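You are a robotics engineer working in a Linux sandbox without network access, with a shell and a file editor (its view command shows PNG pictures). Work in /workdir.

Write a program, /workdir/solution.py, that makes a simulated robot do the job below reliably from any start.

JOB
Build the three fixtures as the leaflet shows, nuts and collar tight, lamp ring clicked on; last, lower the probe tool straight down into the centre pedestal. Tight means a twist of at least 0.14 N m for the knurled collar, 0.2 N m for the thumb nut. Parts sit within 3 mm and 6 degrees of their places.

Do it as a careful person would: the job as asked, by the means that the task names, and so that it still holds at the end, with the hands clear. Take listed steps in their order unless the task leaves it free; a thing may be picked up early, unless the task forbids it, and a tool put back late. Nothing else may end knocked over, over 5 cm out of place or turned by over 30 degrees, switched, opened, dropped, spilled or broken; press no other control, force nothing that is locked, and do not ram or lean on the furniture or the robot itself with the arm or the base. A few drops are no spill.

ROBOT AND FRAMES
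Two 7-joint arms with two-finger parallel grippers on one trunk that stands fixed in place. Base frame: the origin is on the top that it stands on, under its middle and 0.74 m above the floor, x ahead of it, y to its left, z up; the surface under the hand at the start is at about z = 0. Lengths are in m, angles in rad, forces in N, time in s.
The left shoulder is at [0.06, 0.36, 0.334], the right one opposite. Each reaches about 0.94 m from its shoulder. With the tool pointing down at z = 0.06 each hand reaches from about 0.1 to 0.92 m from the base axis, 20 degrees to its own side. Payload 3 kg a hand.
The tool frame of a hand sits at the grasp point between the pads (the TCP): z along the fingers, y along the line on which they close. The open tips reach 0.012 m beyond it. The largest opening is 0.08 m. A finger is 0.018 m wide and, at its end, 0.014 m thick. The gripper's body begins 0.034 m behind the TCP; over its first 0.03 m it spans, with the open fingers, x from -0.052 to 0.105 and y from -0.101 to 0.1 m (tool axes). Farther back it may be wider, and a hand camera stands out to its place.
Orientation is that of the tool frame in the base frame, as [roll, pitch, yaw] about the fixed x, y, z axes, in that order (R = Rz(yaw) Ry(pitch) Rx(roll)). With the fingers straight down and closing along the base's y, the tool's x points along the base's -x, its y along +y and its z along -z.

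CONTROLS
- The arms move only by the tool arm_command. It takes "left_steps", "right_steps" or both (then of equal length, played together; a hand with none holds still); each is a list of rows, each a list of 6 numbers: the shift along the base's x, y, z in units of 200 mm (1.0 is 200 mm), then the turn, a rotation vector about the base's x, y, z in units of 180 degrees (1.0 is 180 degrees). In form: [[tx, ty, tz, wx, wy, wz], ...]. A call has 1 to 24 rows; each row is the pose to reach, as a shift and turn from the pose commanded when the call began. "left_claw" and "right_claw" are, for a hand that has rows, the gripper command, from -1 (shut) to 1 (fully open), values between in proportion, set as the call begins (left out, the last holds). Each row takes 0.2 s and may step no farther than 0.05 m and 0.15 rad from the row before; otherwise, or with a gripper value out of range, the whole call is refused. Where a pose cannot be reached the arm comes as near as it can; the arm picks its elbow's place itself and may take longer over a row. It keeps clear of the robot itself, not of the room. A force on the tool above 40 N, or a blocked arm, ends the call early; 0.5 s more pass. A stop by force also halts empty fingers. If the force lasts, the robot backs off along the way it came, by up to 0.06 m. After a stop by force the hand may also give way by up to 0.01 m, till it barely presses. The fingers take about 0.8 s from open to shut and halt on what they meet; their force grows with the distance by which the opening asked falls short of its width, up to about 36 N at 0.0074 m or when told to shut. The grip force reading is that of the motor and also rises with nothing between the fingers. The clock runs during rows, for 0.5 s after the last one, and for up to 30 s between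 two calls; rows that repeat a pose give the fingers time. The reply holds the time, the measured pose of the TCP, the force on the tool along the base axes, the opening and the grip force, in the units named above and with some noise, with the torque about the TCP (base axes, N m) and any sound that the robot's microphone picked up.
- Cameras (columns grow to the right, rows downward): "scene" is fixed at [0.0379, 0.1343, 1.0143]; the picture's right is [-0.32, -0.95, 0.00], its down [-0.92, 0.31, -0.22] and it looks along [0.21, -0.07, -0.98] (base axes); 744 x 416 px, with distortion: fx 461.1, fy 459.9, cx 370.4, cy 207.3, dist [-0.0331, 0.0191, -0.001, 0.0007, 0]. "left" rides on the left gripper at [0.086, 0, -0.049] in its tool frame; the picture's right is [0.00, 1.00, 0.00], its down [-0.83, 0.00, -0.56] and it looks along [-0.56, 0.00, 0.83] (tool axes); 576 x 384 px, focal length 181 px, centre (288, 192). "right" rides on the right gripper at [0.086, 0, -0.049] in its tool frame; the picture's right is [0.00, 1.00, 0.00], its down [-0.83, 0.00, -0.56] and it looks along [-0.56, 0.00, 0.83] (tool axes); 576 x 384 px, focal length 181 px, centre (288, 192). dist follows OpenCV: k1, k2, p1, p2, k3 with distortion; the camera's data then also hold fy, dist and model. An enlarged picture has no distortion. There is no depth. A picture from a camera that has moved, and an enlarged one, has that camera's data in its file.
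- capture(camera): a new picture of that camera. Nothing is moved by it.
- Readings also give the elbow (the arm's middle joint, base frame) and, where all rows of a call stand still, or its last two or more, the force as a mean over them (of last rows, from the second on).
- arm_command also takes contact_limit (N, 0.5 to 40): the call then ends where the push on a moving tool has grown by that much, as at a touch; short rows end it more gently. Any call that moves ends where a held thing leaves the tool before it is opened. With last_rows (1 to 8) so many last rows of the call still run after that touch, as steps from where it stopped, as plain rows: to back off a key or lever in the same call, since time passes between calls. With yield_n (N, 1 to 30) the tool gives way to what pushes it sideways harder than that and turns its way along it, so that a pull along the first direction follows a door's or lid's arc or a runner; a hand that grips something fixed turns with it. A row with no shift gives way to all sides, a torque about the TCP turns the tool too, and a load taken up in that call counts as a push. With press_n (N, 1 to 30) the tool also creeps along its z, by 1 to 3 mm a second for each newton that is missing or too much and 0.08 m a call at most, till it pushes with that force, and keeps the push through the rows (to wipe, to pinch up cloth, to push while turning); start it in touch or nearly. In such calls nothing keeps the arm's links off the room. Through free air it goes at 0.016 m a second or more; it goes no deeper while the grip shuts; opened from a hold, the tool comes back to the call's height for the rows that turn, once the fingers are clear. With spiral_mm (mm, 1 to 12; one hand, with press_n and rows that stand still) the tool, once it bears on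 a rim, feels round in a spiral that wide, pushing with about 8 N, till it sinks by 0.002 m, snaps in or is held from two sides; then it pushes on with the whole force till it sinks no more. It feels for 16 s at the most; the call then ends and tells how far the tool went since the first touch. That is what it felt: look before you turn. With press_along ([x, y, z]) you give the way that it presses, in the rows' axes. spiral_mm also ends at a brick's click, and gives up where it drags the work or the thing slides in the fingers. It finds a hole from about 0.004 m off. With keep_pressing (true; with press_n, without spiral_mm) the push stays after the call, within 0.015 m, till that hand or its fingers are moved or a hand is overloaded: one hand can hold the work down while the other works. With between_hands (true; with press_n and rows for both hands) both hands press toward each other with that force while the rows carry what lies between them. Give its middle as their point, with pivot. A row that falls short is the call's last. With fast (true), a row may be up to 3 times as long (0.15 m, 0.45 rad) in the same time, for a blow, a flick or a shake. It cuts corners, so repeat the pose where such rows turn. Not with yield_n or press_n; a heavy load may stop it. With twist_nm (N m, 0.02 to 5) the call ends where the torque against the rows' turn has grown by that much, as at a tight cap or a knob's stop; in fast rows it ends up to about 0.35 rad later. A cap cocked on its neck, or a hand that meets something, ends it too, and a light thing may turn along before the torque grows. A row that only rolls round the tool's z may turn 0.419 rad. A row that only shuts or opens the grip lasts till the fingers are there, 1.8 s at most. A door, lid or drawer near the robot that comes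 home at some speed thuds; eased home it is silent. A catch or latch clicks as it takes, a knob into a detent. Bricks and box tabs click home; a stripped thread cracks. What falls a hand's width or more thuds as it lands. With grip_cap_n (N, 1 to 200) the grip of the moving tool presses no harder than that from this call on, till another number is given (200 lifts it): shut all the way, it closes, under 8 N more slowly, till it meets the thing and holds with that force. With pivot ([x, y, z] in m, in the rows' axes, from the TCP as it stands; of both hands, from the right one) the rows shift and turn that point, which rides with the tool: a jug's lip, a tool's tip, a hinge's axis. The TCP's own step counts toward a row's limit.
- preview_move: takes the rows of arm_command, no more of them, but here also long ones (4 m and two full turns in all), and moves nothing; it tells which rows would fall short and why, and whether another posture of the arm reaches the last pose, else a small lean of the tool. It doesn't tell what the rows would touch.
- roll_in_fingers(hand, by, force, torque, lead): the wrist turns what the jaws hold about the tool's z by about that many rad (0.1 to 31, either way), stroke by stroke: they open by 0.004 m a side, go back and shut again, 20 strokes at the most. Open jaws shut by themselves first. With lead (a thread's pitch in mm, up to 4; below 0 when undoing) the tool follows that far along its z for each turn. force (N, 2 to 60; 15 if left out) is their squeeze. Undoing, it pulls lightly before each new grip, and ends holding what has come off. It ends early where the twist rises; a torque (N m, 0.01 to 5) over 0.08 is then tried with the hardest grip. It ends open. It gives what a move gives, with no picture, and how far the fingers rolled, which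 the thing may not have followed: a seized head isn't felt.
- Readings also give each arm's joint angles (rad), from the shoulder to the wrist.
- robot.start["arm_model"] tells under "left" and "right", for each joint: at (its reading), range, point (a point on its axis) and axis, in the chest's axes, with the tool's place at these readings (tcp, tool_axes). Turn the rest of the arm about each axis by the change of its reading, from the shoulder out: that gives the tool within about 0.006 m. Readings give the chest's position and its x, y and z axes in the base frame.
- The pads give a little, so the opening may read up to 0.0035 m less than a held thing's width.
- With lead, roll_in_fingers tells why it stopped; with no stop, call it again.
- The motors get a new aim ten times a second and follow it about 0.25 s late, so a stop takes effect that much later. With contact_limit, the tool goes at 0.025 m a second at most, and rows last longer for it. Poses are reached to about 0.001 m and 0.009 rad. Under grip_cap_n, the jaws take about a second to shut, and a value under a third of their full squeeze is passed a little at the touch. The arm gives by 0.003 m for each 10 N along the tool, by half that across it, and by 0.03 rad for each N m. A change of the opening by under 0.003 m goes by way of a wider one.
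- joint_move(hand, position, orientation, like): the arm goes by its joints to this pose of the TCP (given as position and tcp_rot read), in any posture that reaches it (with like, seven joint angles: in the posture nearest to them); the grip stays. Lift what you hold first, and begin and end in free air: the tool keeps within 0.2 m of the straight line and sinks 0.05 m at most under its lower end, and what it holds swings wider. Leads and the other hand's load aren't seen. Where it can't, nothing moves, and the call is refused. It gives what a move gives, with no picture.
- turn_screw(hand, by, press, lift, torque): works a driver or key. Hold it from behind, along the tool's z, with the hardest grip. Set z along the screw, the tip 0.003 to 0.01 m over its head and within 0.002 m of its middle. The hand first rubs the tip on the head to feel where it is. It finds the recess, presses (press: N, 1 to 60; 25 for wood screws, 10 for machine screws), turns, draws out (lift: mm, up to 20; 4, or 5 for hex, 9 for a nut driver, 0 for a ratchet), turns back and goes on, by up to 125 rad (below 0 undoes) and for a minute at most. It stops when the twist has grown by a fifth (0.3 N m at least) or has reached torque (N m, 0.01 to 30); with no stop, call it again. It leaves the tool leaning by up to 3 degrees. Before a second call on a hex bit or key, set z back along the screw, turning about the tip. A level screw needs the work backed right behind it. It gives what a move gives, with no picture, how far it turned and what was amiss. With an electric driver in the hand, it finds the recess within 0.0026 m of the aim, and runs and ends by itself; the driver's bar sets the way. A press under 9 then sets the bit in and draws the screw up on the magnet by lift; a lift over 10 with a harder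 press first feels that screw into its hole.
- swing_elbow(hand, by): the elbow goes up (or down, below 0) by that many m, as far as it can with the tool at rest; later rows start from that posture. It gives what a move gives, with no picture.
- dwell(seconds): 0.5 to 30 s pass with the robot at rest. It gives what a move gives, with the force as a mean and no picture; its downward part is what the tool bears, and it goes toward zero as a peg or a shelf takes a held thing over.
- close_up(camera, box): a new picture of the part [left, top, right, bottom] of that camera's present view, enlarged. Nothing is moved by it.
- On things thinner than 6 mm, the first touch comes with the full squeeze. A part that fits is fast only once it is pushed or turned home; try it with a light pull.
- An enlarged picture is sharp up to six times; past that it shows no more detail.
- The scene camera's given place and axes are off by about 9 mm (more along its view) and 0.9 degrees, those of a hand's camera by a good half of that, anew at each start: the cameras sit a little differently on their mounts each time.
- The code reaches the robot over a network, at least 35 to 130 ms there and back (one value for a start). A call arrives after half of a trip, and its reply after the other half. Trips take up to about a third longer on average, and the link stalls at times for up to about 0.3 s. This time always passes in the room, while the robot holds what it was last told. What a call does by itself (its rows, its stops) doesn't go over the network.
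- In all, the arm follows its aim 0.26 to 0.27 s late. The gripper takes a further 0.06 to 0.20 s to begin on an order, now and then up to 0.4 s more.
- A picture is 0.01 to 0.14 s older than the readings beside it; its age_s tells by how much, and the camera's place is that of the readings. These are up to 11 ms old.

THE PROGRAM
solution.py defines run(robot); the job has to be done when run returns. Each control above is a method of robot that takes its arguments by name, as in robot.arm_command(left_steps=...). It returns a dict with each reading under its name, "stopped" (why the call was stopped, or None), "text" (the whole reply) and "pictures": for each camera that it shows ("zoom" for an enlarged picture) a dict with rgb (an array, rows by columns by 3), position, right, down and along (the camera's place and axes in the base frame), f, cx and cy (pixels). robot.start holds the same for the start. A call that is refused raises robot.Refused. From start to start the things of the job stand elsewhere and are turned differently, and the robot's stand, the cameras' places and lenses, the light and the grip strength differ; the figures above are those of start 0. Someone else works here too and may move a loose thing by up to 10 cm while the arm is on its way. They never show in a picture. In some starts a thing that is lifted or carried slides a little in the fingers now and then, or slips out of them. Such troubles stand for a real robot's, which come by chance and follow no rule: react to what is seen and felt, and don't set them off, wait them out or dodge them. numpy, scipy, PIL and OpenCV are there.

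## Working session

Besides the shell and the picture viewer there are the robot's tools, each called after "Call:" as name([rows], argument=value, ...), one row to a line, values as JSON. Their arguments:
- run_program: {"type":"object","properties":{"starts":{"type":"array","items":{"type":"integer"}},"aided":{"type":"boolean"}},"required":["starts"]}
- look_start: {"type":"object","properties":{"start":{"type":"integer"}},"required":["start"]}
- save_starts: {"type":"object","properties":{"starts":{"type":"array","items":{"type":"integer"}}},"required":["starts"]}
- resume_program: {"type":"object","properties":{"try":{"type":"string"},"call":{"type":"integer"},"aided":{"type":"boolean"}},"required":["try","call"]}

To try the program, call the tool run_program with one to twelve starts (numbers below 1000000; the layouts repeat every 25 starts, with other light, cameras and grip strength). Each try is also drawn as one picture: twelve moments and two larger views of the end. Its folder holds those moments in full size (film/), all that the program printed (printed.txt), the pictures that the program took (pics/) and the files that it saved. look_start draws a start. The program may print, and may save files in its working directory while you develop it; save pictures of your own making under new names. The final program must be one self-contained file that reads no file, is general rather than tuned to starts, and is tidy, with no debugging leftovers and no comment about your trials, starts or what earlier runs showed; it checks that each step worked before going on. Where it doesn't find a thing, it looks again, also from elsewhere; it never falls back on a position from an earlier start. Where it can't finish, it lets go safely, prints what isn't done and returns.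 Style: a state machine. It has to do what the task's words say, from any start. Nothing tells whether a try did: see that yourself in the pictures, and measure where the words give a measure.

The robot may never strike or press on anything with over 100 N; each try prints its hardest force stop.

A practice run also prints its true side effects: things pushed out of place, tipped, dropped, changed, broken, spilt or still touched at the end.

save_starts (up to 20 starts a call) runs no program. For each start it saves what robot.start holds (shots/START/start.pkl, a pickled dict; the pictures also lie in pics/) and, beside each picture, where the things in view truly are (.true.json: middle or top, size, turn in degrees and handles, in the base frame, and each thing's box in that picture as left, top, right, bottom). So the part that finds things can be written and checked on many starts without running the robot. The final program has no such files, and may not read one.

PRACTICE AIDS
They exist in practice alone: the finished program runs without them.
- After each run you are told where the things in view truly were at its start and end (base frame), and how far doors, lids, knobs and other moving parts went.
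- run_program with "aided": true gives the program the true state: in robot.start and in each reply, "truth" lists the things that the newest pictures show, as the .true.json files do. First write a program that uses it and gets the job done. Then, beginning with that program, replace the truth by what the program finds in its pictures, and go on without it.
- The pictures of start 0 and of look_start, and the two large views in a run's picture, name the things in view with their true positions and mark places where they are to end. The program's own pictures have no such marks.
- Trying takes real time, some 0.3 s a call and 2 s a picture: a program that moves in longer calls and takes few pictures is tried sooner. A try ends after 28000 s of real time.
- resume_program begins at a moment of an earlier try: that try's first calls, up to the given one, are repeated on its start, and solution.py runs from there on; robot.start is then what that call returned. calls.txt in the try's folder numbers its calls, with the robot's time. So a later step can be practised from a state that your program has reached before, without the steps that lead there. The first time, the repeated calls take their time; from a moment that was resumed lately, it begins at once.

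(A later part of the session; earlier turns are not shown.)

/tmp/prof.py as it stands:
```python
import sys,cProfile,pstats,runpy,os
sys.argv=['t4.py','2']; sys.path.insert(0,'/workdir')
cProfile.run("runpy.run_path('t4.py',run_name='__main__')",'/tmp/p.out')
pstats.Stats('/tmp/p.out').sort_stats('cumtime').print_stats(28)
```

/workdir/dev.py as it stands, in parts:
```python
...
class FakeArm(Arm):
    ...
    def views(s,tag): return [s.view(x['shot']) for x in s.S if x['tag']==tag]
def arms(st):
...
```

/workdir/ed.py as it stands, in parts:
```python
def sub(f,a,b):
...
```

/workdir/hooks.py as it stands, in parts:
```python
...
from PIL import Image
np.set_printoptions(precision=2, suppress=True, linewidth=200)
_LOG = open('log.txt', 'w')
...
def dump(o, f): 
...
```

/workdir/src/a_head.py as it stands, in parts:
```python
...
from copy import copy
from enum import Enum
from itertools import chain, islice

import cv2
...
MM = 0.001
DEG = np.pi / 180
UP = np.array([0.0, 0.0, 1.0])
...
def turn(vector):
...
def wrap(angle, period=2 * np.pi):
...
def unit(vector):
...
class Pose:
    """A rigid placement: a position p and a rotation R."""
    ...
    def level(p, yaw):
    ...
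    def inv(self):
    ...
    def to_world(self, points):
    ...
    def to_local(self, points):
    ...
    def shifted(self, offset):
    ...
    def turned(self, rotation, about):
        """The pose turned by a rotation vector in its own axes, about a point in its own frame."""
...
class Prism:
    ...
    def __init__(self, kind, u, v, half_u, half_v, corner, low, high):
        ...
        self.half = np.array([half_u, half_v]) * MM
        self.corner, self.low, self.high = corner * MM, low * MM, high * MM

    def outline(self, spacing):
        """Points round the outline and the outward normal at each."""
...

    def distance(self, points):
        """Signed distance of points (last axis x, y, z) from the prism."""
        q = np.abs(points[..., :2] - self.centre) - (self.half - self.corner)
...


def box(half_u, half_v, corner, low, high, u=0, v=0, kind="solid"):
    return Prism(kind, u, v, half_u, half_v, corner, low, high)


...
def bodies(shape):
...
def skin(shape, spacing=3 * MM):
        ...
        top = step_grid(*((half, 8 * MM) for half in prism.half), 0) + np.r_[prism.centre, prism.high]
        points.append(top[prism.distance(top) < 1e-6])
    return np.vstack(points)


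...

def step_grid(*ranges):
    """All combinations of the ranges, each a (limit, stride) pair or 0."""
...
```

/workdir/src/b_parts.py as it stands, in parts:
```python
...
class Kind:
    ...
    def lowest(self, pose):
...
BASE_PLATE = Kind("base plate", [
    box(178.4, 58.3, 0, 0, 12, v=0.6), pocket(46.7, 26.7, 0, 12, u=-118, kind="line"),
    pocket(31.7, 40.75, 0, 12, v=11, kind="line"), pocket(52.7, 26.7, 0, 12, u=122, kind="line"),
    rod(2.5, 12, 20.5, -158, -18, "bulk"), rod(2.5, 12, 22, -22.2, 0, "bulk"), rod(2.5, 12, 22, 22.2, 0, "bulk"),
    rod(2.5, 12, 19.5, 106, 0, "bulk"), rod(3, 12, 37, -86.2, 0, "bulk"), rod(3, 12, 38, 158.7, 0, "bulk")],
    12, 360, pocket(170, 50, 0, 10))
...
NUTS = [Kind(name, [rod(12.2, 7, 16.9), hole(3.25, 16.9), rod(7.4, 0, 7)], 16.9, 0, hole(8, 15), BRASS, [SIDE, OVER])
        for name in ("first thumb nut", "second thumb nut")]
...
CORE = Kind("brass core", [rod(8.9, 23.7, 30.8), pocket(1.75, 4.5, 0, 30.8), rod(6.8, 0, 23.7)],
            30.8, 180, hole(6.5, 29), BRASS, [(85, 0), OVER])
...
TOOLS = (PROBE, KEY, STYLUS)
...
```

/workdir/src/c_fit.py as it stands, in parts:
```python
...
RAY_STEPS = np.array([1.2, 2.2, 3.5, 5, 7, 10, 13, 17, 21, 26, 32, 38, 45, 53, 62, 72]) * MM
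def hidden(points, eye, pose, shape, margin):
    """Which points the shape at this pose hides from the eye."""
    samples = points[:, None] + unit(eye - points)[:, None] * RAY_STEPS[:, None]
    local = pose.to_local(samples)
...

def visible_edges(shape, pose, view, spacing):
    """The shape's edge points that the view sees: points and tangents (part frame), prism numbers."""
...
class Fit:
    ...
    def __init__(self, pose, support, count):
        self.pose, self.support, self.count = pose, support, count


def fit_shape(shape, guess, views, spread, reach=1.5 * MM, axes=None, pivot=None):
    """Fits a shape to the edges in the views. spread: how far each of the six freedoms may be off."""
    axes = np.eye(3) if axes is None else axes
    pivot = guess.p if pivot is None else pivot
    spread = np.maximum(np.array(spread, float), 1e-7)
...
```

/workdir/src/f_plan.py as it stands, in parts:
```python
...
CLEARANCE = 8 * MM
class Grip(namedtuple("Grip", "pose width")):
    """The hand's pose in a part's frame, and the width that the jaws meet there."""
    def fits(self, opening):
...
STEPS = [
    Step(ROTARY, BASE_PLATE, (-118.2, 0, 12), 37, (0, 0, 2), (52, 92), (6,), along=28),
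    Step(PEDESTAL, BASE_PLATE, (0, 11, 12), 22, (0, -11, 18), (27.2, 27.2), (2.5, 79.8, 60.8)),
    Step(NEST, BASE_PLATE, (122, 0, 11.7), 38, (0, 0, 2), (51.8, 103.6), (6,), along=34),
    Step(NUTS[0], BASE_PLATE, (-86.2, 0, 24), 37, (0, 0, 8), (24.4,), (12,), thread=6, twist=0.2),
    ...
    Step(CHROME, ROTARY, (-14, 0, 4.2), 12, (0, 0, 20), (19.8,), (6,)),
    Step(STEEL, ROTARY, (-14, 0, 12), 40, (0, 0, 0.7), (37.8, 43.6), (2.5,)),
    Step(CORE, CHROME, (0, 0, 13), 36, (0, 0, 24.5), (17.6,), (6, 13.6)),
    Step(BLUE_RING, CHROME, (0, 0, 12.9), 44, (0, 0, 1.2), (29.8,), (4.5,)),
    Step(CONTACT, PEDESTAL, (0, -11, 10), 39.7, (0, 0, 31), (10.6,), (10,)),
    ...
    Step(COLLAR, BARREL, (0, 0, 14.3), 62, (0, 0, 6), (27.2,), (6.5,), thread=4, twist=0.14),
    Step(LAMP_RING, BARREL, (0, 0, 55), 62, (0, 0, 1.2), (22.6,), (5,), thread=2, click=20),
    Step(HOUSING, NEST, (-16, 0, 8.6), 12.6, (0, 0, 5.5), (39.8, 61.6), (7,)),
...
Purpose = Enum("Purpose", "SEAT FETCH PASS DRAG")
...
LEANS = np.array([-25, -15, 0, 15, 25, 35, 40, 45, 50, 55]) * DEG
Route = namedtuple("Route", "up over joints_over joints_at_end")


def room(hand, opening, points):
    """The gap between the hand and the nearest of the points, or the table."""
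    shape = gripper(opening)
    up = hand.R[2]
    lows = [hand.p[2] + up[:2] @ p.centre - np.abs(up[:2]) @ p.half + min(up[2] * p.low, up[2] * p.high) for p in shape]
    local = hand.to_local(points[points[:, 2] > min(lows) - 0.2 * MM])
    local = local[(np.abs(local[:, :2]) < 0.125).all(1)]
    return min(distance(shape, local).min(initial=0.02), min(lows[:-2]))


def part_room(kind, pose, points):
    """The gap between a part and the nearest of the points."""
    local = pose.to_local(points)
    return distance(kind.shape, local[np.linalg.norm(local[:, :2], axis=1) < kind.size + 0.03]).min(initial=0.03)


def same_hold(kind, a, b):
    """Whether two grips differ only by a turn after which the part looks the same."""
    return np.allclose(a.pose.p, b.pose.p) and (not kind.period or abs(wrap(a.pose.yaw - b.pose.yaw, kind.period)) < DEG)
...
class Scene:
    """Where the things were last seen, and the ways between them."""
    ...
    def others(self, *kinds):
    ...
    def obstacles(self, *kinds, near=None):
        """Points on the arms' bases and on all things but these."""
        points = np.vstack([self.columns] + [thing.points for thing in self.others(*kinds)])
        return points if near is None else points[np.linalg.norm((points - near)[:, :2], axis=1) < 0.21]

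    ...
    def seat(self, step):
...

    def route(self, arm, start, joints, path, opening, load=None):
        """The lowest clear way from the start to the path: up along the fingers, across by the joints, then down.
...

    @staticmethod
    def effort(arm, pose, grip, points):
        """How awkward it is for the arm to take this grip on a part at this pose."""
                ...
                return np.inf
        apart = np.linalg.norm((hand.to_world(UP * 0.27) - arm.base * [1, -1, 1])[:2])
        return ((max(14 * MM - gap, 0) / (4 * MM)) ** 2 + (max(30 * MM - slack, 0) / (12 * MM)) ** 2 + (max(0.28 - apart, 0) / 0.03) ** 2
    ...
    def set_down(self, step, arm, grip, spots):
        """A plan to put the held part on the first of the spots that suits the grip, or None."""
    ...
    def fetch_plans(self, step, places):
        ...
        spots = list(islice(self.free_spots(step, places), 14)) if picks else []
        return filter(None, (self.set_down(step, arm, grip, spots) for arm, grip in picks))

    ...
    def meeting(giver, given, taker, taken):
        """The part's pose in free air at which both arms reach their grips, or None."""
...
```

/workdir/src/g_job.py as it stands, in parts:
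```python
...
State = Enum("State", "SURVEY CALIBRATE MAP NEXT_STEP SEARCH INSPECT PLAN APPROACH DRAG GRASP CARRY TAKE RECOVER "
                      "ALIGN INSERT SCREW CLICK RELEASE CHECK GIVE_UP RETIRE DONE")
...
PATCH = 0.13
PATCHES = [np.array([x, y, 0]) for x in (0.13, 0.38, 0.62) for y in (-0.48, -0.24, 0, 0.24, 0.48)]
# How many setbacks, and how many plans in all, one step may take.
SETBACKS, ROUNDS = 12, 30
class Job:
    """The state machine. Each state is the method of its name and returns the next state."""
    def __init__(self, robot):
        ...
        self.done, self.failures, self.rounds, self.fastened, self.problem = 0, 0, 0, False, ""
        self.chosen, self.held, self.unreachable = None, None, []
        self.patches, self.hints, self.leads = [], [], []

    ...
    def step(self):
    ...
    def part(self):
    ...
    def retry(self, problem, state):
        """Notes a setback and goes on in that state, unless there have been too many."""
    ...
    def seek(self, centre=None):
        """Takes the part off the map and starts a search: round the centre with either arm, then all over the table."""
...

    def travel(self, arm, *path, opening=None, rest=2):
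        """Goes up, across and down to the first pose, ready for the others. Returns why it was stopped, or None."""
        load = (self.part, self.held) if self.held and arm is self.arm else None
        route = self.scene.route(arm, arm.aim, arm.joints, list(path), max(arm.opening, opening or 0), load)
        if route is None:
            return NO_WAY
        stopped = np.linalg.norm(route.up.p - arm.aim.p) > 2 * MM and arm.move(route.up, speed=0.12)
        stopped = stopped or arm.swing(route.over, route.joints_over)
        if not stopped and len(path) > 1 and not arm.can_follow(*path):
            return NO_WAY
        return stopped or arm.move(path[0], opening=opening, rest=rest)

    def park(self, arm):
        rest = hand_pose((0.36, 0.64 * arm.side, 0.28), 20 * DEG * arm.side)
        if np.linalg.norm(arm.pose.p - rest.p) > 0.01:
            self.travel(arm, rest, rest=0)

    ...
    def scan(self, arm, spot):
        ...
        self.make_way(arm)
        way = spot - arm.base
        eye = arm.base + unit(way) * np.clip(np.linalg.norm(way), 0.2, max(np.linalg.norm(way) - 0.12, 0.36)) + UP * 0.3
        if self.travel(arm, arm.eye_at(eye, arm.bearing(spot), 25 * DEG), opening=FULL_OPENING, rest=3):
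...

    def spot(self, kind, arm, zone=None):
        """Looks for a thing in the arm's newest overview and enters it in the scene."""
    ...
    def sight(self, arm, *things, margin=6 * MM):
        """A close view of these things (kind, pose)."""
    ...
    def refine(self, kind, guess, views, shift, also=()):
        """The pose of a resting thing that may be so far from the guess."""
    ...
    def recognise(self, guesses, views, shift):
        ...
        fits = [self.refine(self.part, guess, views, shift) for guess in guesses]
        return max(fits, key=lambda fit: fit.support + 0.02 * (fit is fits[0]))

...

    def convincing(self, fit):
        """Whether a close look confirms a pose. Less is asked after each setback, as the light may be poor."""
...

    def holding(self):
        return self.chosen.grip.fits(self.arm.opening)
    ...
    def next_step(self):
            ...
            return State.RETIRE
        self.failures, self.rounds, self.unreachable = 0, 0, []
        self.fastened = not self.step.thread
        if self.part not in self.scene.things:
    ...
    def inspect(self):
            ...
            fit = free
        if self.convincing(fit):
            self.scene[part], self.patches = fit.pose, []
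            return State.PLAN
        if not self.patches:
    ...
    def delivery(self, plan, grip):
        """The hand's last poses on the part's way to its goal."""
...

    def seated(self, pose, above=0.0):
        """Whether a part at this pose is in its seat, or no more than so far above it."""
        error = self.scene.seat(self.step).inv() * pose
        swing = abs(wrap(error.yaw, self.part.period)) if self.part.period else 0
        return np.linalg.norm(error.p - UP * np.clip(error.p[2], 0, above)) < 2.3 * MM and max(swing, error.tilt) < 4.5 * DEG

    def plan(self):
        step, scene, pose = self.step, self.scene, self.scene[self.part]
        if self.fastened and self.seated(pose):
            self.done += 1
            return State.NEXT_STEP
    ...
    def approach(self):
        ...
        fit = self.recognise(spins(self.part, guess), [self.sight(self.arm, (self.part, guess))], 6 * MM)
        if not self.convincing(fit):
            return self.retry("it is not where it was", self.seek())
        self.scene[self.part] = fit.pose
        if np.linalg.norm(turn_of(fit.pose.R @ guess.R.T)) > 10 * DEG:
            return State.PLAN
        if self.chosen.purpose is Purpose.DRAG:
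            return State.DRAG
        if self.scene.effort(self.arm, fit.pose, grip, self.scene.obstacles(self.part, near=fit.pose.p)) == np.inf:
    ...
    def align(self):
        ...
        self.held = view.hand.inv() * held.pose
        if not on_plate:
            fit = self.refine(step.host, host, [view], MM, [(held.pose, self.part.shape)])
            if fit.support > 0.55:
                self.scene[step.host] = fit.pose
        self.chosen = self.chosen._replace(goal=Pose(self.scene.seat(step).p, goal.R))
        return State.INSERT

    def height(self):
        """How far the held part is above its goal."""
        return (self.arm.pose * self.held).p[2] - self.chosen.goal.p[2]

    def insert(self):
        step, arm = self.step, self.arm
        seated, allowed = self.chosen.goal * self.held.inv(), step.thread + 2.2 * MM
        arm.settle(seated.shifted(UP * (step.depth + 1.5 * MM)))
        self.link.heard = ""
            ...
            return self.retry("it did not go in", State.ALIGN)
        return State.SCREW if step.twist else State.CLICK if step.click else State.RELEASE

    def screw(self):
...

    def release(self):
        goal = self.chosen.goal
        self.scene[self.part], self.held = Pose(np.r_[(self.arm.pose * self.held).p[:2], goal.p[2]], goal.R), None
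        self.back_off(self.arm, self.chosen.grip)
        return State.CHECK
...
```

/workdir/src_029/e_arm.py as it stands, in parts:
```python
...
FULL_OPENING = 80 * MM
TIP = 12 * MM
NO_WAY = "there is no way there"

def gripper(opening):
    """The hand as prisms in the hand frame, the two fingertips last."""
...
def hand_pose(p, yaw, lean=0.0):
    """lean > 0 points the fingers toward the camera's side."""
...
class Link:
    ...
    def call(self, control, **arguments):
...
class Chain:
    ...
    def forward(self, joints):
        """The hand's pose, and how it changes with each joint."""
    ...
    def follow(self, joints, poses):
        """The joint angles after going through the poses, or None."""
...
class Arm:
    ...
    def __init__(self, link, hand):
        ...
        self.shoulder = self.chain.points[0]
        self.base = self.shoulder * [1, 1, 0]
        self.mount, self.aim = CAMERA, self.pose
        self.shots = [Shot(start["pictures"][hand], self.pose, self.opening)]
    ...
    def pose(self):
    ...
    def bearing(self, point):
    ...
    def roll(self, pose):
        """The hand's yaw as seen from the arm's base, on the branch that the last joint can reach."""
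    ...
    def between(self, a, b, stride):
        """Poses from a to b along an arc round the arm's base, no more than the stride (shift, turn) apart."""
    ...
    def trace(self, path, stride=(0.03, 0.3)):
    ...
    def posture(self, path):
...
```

```bash
cd /workdir && cat > /tmp/e3.py <<'EOF'
from ed import *
A='a_head.py'
sub(A,'''from enum import Enum
''','''from enum import Enum
from functools import lru_cache
''')
sub(A,'''        self.corner, self.low, self.high = corner * MM, low * MM, high * MM
''','''        self.corner, self.low, self.high = corner * MM, low * MM, high * MM
        self.measures = np.r_[self.centre, self.half - self.corner, self.corner, (low + high) * MM / 2, (high - low) * MM / 2]
''')
between(A,'''
    def distance(self, points):''','''

def box(''','')
between(A,'''        points.append(top[prism.distance(top) < 1e-6])''','''def step_grid''','''        points.append(top[distance([prism], top) < 1e-6])
    return np.vstack(points)


def distance(shape, points):
    """Signed distance of each point (last axis x, y, z) from the shape."""
    x, y, z = np.reshape(points, (-1, 3)).T.astype(np.float32, order="C")
    u, v, half_u, half_v, corner, middle, half_height = np.float32([prism.measures for prism in bodies(shape)]).T[..., None]

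    def beyond(a, b):
        return np.sqrt(np.maximum(a, 0) ** 2 + np.maximum(b, 0) ** 2) + np.minimum(np.maximum(a, b), 0)

    side = beyond(np.abs(x - u) - half_u, np.abs(y - v) - half_v) - corner
    return beyond(side, np.abs(z - middle) - half_height).min(0).reshape(np.shape(points)[:-1])


def nearby(points, centre, radius):
    """Those of the points that are within the radius of the centre, seen from above."""
    return points[(points[:, 0] - centre[0]) ** 2 + (points[:, 1] - centre[1]) ** 2 < radius ** 2]


''')
C='c_fit.py'
between(C,'''    samples = points[:, None]''','''def visible_edges''','''    points, eye = pose.to_local(points), pose.to_local(eye)
    rays, covered = unit(eye - points), np.zeros(len(points), bool)
    gaps = distance(shape, points[:, None] + rays[:, None] * (np.array([9, 27, 45, 63]) * MM)[:, None])
    near = gaps.min(1, initial=1) < 9 * MM + margin
    covered[near] = distance(shape, points[near, None] + rays[near, None] * RAY_STEPS[:, None]).min(1, initial=1) < margin
    return covered


''')
E='e_arm.py'
sub(E,'''def gripper(opening):''','''@lru_cache(maxsize=64)
def gripper(opening):''')
F='f_plan.py'
between(F,'''def room(hand''','''def same_hold''','''def room(hand, opening, points):
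    """The gap between the hand and the nearest of the points, or the table; 20 mm at the most."""
    shape, up, most = gripper(opening), hand.R[2], 0.02
    u, v, half_u, half_v, corner, middle, half_height = np.transpose([prism.measures for prism in shape])
    lows = hand.p[2] + up @ [u, v, middle] - np.abs(up) @ [half_u + corner, half_v + corner, half_height]
    local = hand.to_local(points[points[:, 2] > lows.min() - 0.2 * MM])
    x, y, z = np.abs(local[:, 0]), np.abs(local[:, 1]), local[:, 2]
    at_fingers = (x < 0.011 + most) & (y < opening / 2 + 0.026 + most) & (z > -TIP - most)
    at_body = (x < 0.125) & (y < 0.125) & (z > 0.034 - most)
    return min(distance(shape, local[at_fingers | at_body]).min(initial=most), lows[:-2].min())


def part_room(kind, pose, points):
    """The gap between a part and the nearest of the points; 30 mm at the most."""
    return distance(kind.shape, pose.to_local(nearby(points, pose.to_world(kind.middle), kind.reach + 0.03))).min(initial=0.03)


''')
sub(F,'''        return points if near is None else points[np.linalg.norm((points - near)[:, :2], axis=1) < 0.21]''','''        return points if near is None else nearby(points, near, 0.21)''')
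sub(F,'''        return filter(None, (self.set_down(step, arm, grip, spots) for arm, grip in picks))''','''        yield from filter(None, (self.set_down(step, arm, grip, spots) for arm, grip in picks))''')
EOF
python3 /tmp/e3.py; sed -i '1i import os; os.environ["OMP_NUM_THREADS"]=os.environ["OPENBLAS_NUM_THREADS"]="1"' dev.py; sed -i 's/^np.set_printoptions(precision=2, suppress=True, linewidth=200)$/&\ncv2.setNumThreads(1)/' hooks.py
sed -i 's/print_stats(28)/print_stats(22)/' /tmp/prof.py; python3 /tmp/prof.py | cut -c1-250 | grep -v "^$" | grep -vE "runpy|builtins|<module>"; python3 -c "import threadpoolctl"
```

```text
2 pedest fetch-r40 R 2s; nest b drag-r40[31. 26.] L 2s; second fetch-r15 L 3s; steel  drag-r18[-40.  -3.] L 7s; blue r fetch-r25 L 4s; knurle R gap20/4 1s; reader fetch-r25 R 2s 27s
Mon Dec 21 22:11:34 2026    /tmp/p.out
         5800342 function calls (5783335 primitive calls) in 28.538 seconds
   Ordered by: cumulative time
   List reduced from 2677 to 22 due to restriction <22>
   ncalls  tottime  percall  cumtime  percall filename:lineno(function)
       24    0.001    0.000   27.144    1.131 solution_src:1629(plan)
       24    0.004    0.000   12.660    0.528 solution_src:1602(feasible)
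       46    0.015    0.000   12.653    0.275 solution_src:1157(route)
    17879    4.694    0.000   10.571    0.001 solution_src:1089(room)
     5751    0.059    0.000    7.591    0.001 solution_src:1176(<genexpr>)
        4    0.031    0.008    7.439    1.860 solution_src:1311(drag_plans)
     6018    0.111    0.000    4.959    0.001 solution_src:1164(clear)
       84    0.129    0.002    4.949    0.059 solution_src:1214(assembly_plans)
      162    0.115    0.001    4.926    0.030 solution_src:1308(<genexpr>)
     9222    1.359    0.000    4.897    0.001 solution_src:794(forward)
       10    0.000    0.000    4.571    0.457 solution_src:1257(fetch_plans)
    20469    2.025    0.000    4.543    0.000 solution_src:159(distance)
      306    0.016    0.000    4.196    0.014 solution_src:1196(rated_grips)
     3936    0.181    0.000    4.058    0.001 solution_src:1180(effort)Traceback (most recent call last):
  File "<string>", line 1, in <module>
    import threadpoolctl
ModuleNotFoundError: No module named 'threadpoolctl'
```

```bash
cd /workdir && cat > /tmp/e4.py <<'EOF'
from ed import *
G='g_job.py'; F='f_plan.py'; C='c_fit.py'; E='e_arm.py'
sub(C,'''        self.pose, self.support, self.count = pose, support, count
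''','''        self.pose, self.support, self.count = pose, support, count

    @property
    def evidence(self):
        """By how many points the confirmed edges outweigh the missing ones."""
        return (self.support - 0.38) * self.count
''')
sub(G,'''key=lambda fit: fit.support + 0.02 * (fit is fits[0]))''','''key=lambda fit: fit.evidence + 0.02 * fit.count * (fit is fits[0]))''')
between(G,'''    def convincing(self''','''    def holding(self''','')
sub(G,'''        self.chosen, self.held, self.unreachable = None, None, []
''','''        self.chosen, self.held, self.unreachable, self.inspected, self.skew = None, None, [], False, 0.0
''')
sub(G,'''        self.failures, self.rounds, self.unreachable = 0, 0, []
''','''        self.failures, self.rounds, self.unreachable, self.inspected = 0, 0, [], False
''')
sub(G,'''        if self.convincing(fit):
            self.scene[part], self.patches = fit.pose, []
''','''        if fit.support > LIKELY:
            self.scene[part], self.patches, self.inspected = fit.pose, [], True
''')
sub(G,'''        if not self.convincing(fit):
            return self.retry("it is not where it was", self.seek())
        self.scene[self.part] = fit.pose
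        if np''','''        if fit.support < (LIKELY - 0.08 if self.inspected else SURE):
            return State.INSPECT if fit.support > 0.3 or self.inspected else self.retry("it is not where it was", self.seek())
        self.scene[self.part] = fit.pose
        if np''')
sub(G,'''        if not self.convincing(fit):
            return self.retry("it is not where it was left", State.INSPECT)
        self.scene[self.part] = fit.pose
        if self.chosen.purpose is Purpose.SEAT and not (self.fastened and self.seated(fit.pose)):
            return self.retry("it is not firmly in its place", State.INSPECT)
        return State.PLAN
''','''        if fit.support < SURE or self.chosen.purpose is Purpose.SEAT and not self.seated(fit.pose):
            return State.INSPECT
        self.scene[self.part] = fit.pose
        return State.PLAN
''')
sub(G,'''# How many setbacks''','''# The share of its edges that confirms a part in one close view, and in two.
SURE, LIKELY = 0.76, 0.57
# How far the key turns in the core's slot before it takes the core along.
SLOT_PLAY = 6 * DEG
# How many setbacks''')
between(G,'''    def seated(self''','''    def plan(self''','''    def seated(self, pose, above=0.0):
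        """Whether a part at this pose is in its seat, or no more than so far above it. Tools may lean in their holes."""
        error = self.scene.seat(self.step).inv() * pose
        swing = abs(wrap(error.yaw, self.part.period)) if self.part.period else 0
        play = 2 if self.part in TOOLS else 1
        return (np.linalg.norm(error.p[:2]) < 2.3 * MM * play and -2.3 * MM < error.p[2] < 2.3 * MM + above
                and swing < 4.5 * DEG and error.tilt < 4.5 * DEG * play)

''')
# travel, scan
between(G,'''    def travel(self''','''    def park(self''','''    def travel(self, arm, *path, opening=None, rest=2):
        """Goes up, across and down to the first pose, ready for the others. Returns why it was stopped, or None."""
        load = (self.part, self.held) if self.held and arm is self.arm else None
        for attempt in range(3):
            route = self.scene.route(arm, arm.aim, arm.joints, list(path), max(arm.opening, opening or 0), load)
            if route is None:
                return NO_WAY
            stopped = np.linalg.norm(route.up[-1].p - arm.aim.p) > 2 * MM and arm.move(*route.up, speed=0.12)
            stopped = stopped or arm.swing(route.down[0], route.joints_over)
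            if stopped != NO_WAY or attempt == 2 or not self.scene.give_room(arm, load):
                break
        if not stopped and len(path) > 1 and not arm.can_follow(*route.down[1:], *path[1:]):
            return NO_WAY
        return stopped or arm.move(*route.down[1:], opening=opening, rest=rest)

''')
sub(G,'''not self.scene.give_room(arm, load):''','''not self.sidestep(arm, load):''')
sub(G,'''    def park(self''','''    def sidestep(self, arm, load):
        """Takes a hand that is close to the other arm's base a step away from it. Returns whether it did."""
        away = (arm.aim.p - arm.other_base) * [1, 1, 0]
        for shift in (turn(UP * way * DEG) @ unit(away) * 0.05 + UP * rise for rise in (0.02, 0.06, 0.1) for way in (0, 45, -45)):
            steps = [arm.aim.shifted(UP * shift[2]), arm.aim.shifted(shift)]
            if np.linalg.norm(away) < 0.36 and all(self.scene.clearance(arm.opening, load)(pose) for pose in steps):
                return not arm.move(*steps, speed=0.1)
        return False

    def park(self''')
sub(E,'''        self.base = self.shoulder * [1, 1, 0]
''','''        self.base, self.other_base = self.shoulder * [1, 1, 0], self.shoulder * [1, -1, 0]
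''')
sub(F,'''arm.base * [1, -1, 1])[:2])''','''arm.other_base)[:2])''')
sub(F,'''"up over joints_over joints_at_end"''','''"up down joints_over joints_at_end"''')
between(F,'''    def route(self''','''    @staticmethod
    def effort''','''    def clearance(self, opening, load=None):
        """A test of whether a hand pose is well clear of all things. load: a kind and its pose in the hand."""
        points = self.obstacles(*load[:1] if load else ())

        def clear(hand):
            close = nearby(points, hand.to_world(UP * 0.1), 0.24)
            if load and min(part_room(load[0], hand * load[1], close), load[0].lowest(hand * load[1])) < 12 * MM:
                return False
            return room(hand.shifted(-UP * 0.012), opening, close) > 3 * MM

        return clear

    def route(self, arm, start, joints, path, opening, load=None):
        """The lowest clear way from the start to the path: up, across by the joints, then down."""
        clear, points = self.clearance(opening, load), self.obstacles(*load[:1] if load else ())

        def ascent(pose, height):
            """Back along the fingers first, then straight up."""
            backed = pose * Pose(UP * min(max(height - pose.p[2], 0) / max(pose.R[2, 2], 0.5), 0.05))
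            return [backed, backed.shifted(UP * max(height - backed.p[2], 0))]

        for height in np.arange(min(start.p[2], path[0].p[2]), 0.4, 0.012):
            up, down = ascent(start, height), ascent(path[0], height)[::-1] + path[:1]
            if min(room(pose, opening, nearby(points, pose.p, 0.3)) for pose in (down[0], down[2])) < 0:
                return None
            if not (clear(up[1]) and clear(down[0])):
                continue
            first, arrival = arm.chain.follow(joints, arm.trace([start] + up)), arm.posture(down + path[1:])
            if first is not None and arrival:
                count = int(np.abs(arrival[0] - first) @ [40, 40, 30, 30, 15, 15, 7]) + 2
                way = np.linspace(first, arrival[0], count)[1:-1]
                if all(clear(arm.chain.forward(angles)[0]) for k in (2, 0, 3, 1) for angles in way[k::4]):
                    return Route(up, down, *arrival)
        return None

''')
between(G,'''        way = spot - arm.base
''','''    def spot(self''','''        way, corners = spot - arm.base, np.array([(-1, -1, 0), (-1, 1, 0), (1, -1, 0), (1, 1, 0)]) * (PATCH + self.part.size) / 2
        far = np.linalg.norm(way)
        for radius in np.arange(np.clip(far, 0.22, max(far - 0.12, 0.36)), 0.2, -0.06):
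            pose = arm.eye_at(arm.base + unit(way) * radius + UP * 0.3, arm.bearing(spot), 25 * DEG)
            if self.scene.clearance(FULL_OPENING + 0.04)(pose) and not self.travel(arm, pose, opening=FULL_OPENING, rest=3):
                return [arm.view(arm.look(spot + middle + corners)) for middle in corners]
        return []

''')
between(G,'''        if not on_plate:
''','''    def height(self''','''        if not on_plate:
            fit = self.refine(step.host, host, [view], 2 * MM if step.host is CORE else MM, [(held.pose, self.part.shape)])
            if fit.support > LIKELY:
                self.scene[step.host] = fit.pose
        skew = wrap(self.scene[step.host].yaw - self.scene[BASE_PLATE].yaw, np.pi)
        self.skew = skew if step.host is CORE and abs(skew) > 2.5 * DEG else 0.0
        self.chosen = self.chosen._replace(goal=Pose(self.scene.seat(step).p, goal.R))
        return State.INSERT

''')
sub(G,'''        seated, allowed = self.chosen.goal * self.held.inv(), step.thread + 2.2 * MM
''','''        seated, allowed = self.chosen.goal * Pose.level((0, 0, 0), self.skew) * self.held.inv(), step.thread + 2.2 * MM
''')
between(G,'''        return State.SCREW if step.twist else State.CLICK if step.click else State.RELEASE
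''','''    def release(self''','''        if self.skew:
            turns = (-self.skew - np.sign(self.skew) * SLOT_PLAY, -self.skew)
            arm.move(*(arm.aim.shifted(UP * MM).turned(UP * angle, np.zeros(3)) for angle in turns), rest=2)
        return State.SCREW if step.twist else State.CLICK if step.click else State.RELEASE

    def screw(self):
        """Starts the thread under a light push, then turns the part down, setting the fingers back after every few strokes."""
        arm, seated, twist = self.arm, self.chosen.goal * self.held.inv(), self.step.twist
        stroke = min(arm.roll(arm.aim) + (45 * arm.side + 145) * DEG, 145 * DEG)
        arm.move(arm.aim.turned(-UP * stroke, np.zeros(3)), press_n=4, press_along=[0, 0, -1], twist_nm=twist)
        arm.set_opening(self.chosen.grip.width + CLEARANCE)
        for _ in range(14):
            arm.move(Pose.level(seated.p + UP * MM, arm.pose.yaw), speed=0.03, rest=1)
            reply = self.link.call("roll_in_fingers", hand=arm.hand, by=10, force=20, torque=twist * 1.5, lead=1.0)
            arm.aim = arm.pose
            if reply["stopped"] or "stopped:" in reply["text"]:
                break
        self.fastened = "rose to the torque" in reply["text"]
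        return State.RELEASE

    def click(self):
        """Presses the part home until it is heard to snap on, or holds against a light pull."""
        arm = self.arm
        if "snap" not in self.link.heard:
            arm.move(arm.aim, rest=10, press_n=self.step.click, press_along=[0, 0, -1])
        if "snap" not in self.link.heard and not arm.touch(arm.aim.shifted(UP * 12 * MM), self.step.click + 4):
            arm.move(self.delivery(self.chosen, self.held.inv())[0], speed=0.04, rest=2)
            return self.retry("it did not click on", State.ALIGN)
        self.fastened = True
        return State.RELEASE

''')
sub(G,'''        if "snap" not in self.link.heard and not arm.touch(arm.aim.shifted(UP * 12 * MM), self.step.click + 4):
''','''            arm.move(arm.aim, rest=4, press_n=1, press_along=[0, 0, -1])
        if "snap" not in self.link.heard and not arm.touch(arm.aim.shifted(UP * 5 * MM), 4):
''')
sub(G,'''        self.scene[self.part], self.held = Pose(np.r_[(self.arm.pose * self.held).p[:2], goal.p[2]], goal.R), None
''','''        self.scene[self.part] = Pose(np.r_[(self.arm.pose * self.held).p[:2], goal.p[2]], goal.R)
        self.held, self.inspected = None, False
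''')
sub(G,'''        if self.fastened and self.seated(pose):
''','''        if self.fastened and self.seated(pose):
''')
for a,b in (('(-118.2, 0, 12), 37, (0, 0, 2)','(-118.2, 0, 12), 37, (0, 0, 2.5)'),('38, (0, 0, 2), (51.8','38, (0, 0, 2.5), (51.8'),('(0, 0, 0.7)','(0, 0, 1.2)'),('44, (0, 0, 1.2)','44, (0, 0, 2.2)'),('62, (0, 0, 1.2)','62, (0, 0, 2.2)')): sub(F,a,b)
EOF
python3 /tmp/e4.py; cat > x.py <<'EOF'
_carry = Job.carry
SHOWN = set()
def carry(self):
    if self.chosen.purpose is Purpose.SEAT and self.part not in SHOWN and self.part is not NUTS[1]:
        SHOWN.add(self.part); giver = self.arm; other = self.arms[giver is self.arms[0]]; part = self.part
        given = Grip(self.held.inv(), self.chosen.grip.width); views = []
        for way in (0, 90, 180, 270):
            taken = Grip(Pose((0, 0, 0), turn([np.pi, 0, 0])) * Pose.level(UP * 0.005, way * DEG), 0.05)
            pose = Scene.meeting(giver, given, other, taken)
            if pose and not self.travel(giver, pose * given.pose): break
        guess = giver.pose * self.held
        views.append(self.sight(giver, (part, guess)))
        for way, tip in ((0, 0), (90, 0), (180, 0), (270, 0), (0, 60), (90, 60), (180, 60), (270, 60)):
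            goal = guess * Pose((0, 0, 0), turn([np.pi, 0, 0])) * hand_pose((0, 0, 0), way * DEG, tip * DEG) * Pose(UP * (0.065 + 0.001 * tip))
            if sum(v.tip == tip for v in views[1:]) < (2 if tip == 0 else 1) and other.posture([goal]) and not self.travel(other, goal, opening=0.08):
                views.append(self.sight(other, (part, guess), margin=8 * MM)); views[-1].tip = tip
        dump((part, guess, guess, [(v.__dict__ | {'smooth': v.smooth.round().astype(np.uint8)}) for v in views]), 'show_%s.pkl' % part.name.replace(' ', '_'))
        self.park(other)
    return _carry(self)
Job.carry = carry
EOF
./build.sh x.py && python3 t4.py 3 4
```

```text
3 pedest fetch-r15 R 1s; second fetch-r25 L 2s; knurle R gap16/4 0s; lamp r fetch-l25 L 2s; reader fetch-l15 R 1s 10s
4 nest b fetch-l25 L 1s; second fetch-r25 L 2s; knurle R gap20/4 0s; reader fetch-l0 R 1s 11s
```

```bash
cd /workdir && ls && wc -l src/*.py solution.py && cat x.py && cat build.sh
```

```text
__pycache__
body.py
build.sh
cache
cal0.py
dev.py
ed.py
hooks.py
k2.py
kin.py
lg
lib0.py
lq
meas.py
meas2.py
meas3.py
meas4.py
mont.py
mount0.pkl
mounts.pkl
pics
runs
shots
solution.py
src
src_029
start0
t1.py
t2.py
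t3.py
t4.py
t5.py
t6.py
t7.py
v
vis0.py
x.py
   181 src/a_head.py
   103 src/b_parts.py
   247 src/c_fit.py
   213 src/d_find.py
   254 src/e_arm.py
   353 src/f_plan.py
   527 src/g_job.py
  2012 solution.py
  3890 total
_carry = Job.carry
SHOWN = set()
def carry(self):
    if self.chosen.purpose is Purpose.SEAT and self.part not in SHOWN and self.part is not NUTS[1]:
        SHOWN.add(self.part); giver = self.arm; other = self.arms[giver is self.arms[0]]; part = self.part
        given = Grip(self.held.inv(), self.chosen.grip.width); views = []
        for way in (0, 90, 180, 270):
            taken = Grip(Pose((0, 0, 0), turn([np.pi, 0, 0])) * Pose.level(UP * 0.005, way * DEG), 0.05)
            pose = Scene.meeting(giver, given, other, taken)
            if pose and not self.travel(giver, pose * given.pose): break
        guess = giver.pose * self.held
        views.append(self.sight(giver, (part, guess)))
        for way, tip in ((0, 0), (90, 0), (180, 0), (270, 0), (0, 60), (90, 60), (180, 60), (270, 60)):
            goal = guess * Pose((0, 0, 0), turn([np.pi, 0, 0])) * hand_pose((0, 0, 0), way * DEG, tip * DEG) * Pose(UP * (0.065 + 0.001 * tip))
            if sum(v.tip == tip for v in views[1:]) < (2 if tip == 0 else 1) and other.posture([goal]) and not self.travel(other, goal, opening=0.08):
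                views.append(self.sight(other, (part, guess), margin=8 * MM)); views[-1].tip = tip
        dump((part, guess, guess, [(v.__dict__ | {'smooth': v.smooth.round().astype(np.uint8)}) for v in views]), 'show_%s.pkl' % part.name.replace(' ', '_'))
        self.park(other)
    return _carry(self)
Job.carry = carry
#!/bin/bash
# build.sh clean | build.sh [-r statefile] [extra.py]
cd /workdir
if [ "$1" = clean ]; then cat src/[a-y]_*.py > solution.py; exit; fi
cat src/[a-y]_*.py hooks.py > solution.py
if [ "$1" = -r ]; then python3 -c "
import base64,zlib,sys
print('RESUME =',repr(base64.b64encode(zlib.compress(open('$2','rb').read())).decode()))" >> solution.py
n=$(basename $2 .pkl | sed 's/state0*//'); grep "^S$n " $(dirname $2)/log.txt; shift 2; fi
[ -n "$1" ] && cat $1 >> solution.py
python3 -m py_compile solution.py
```

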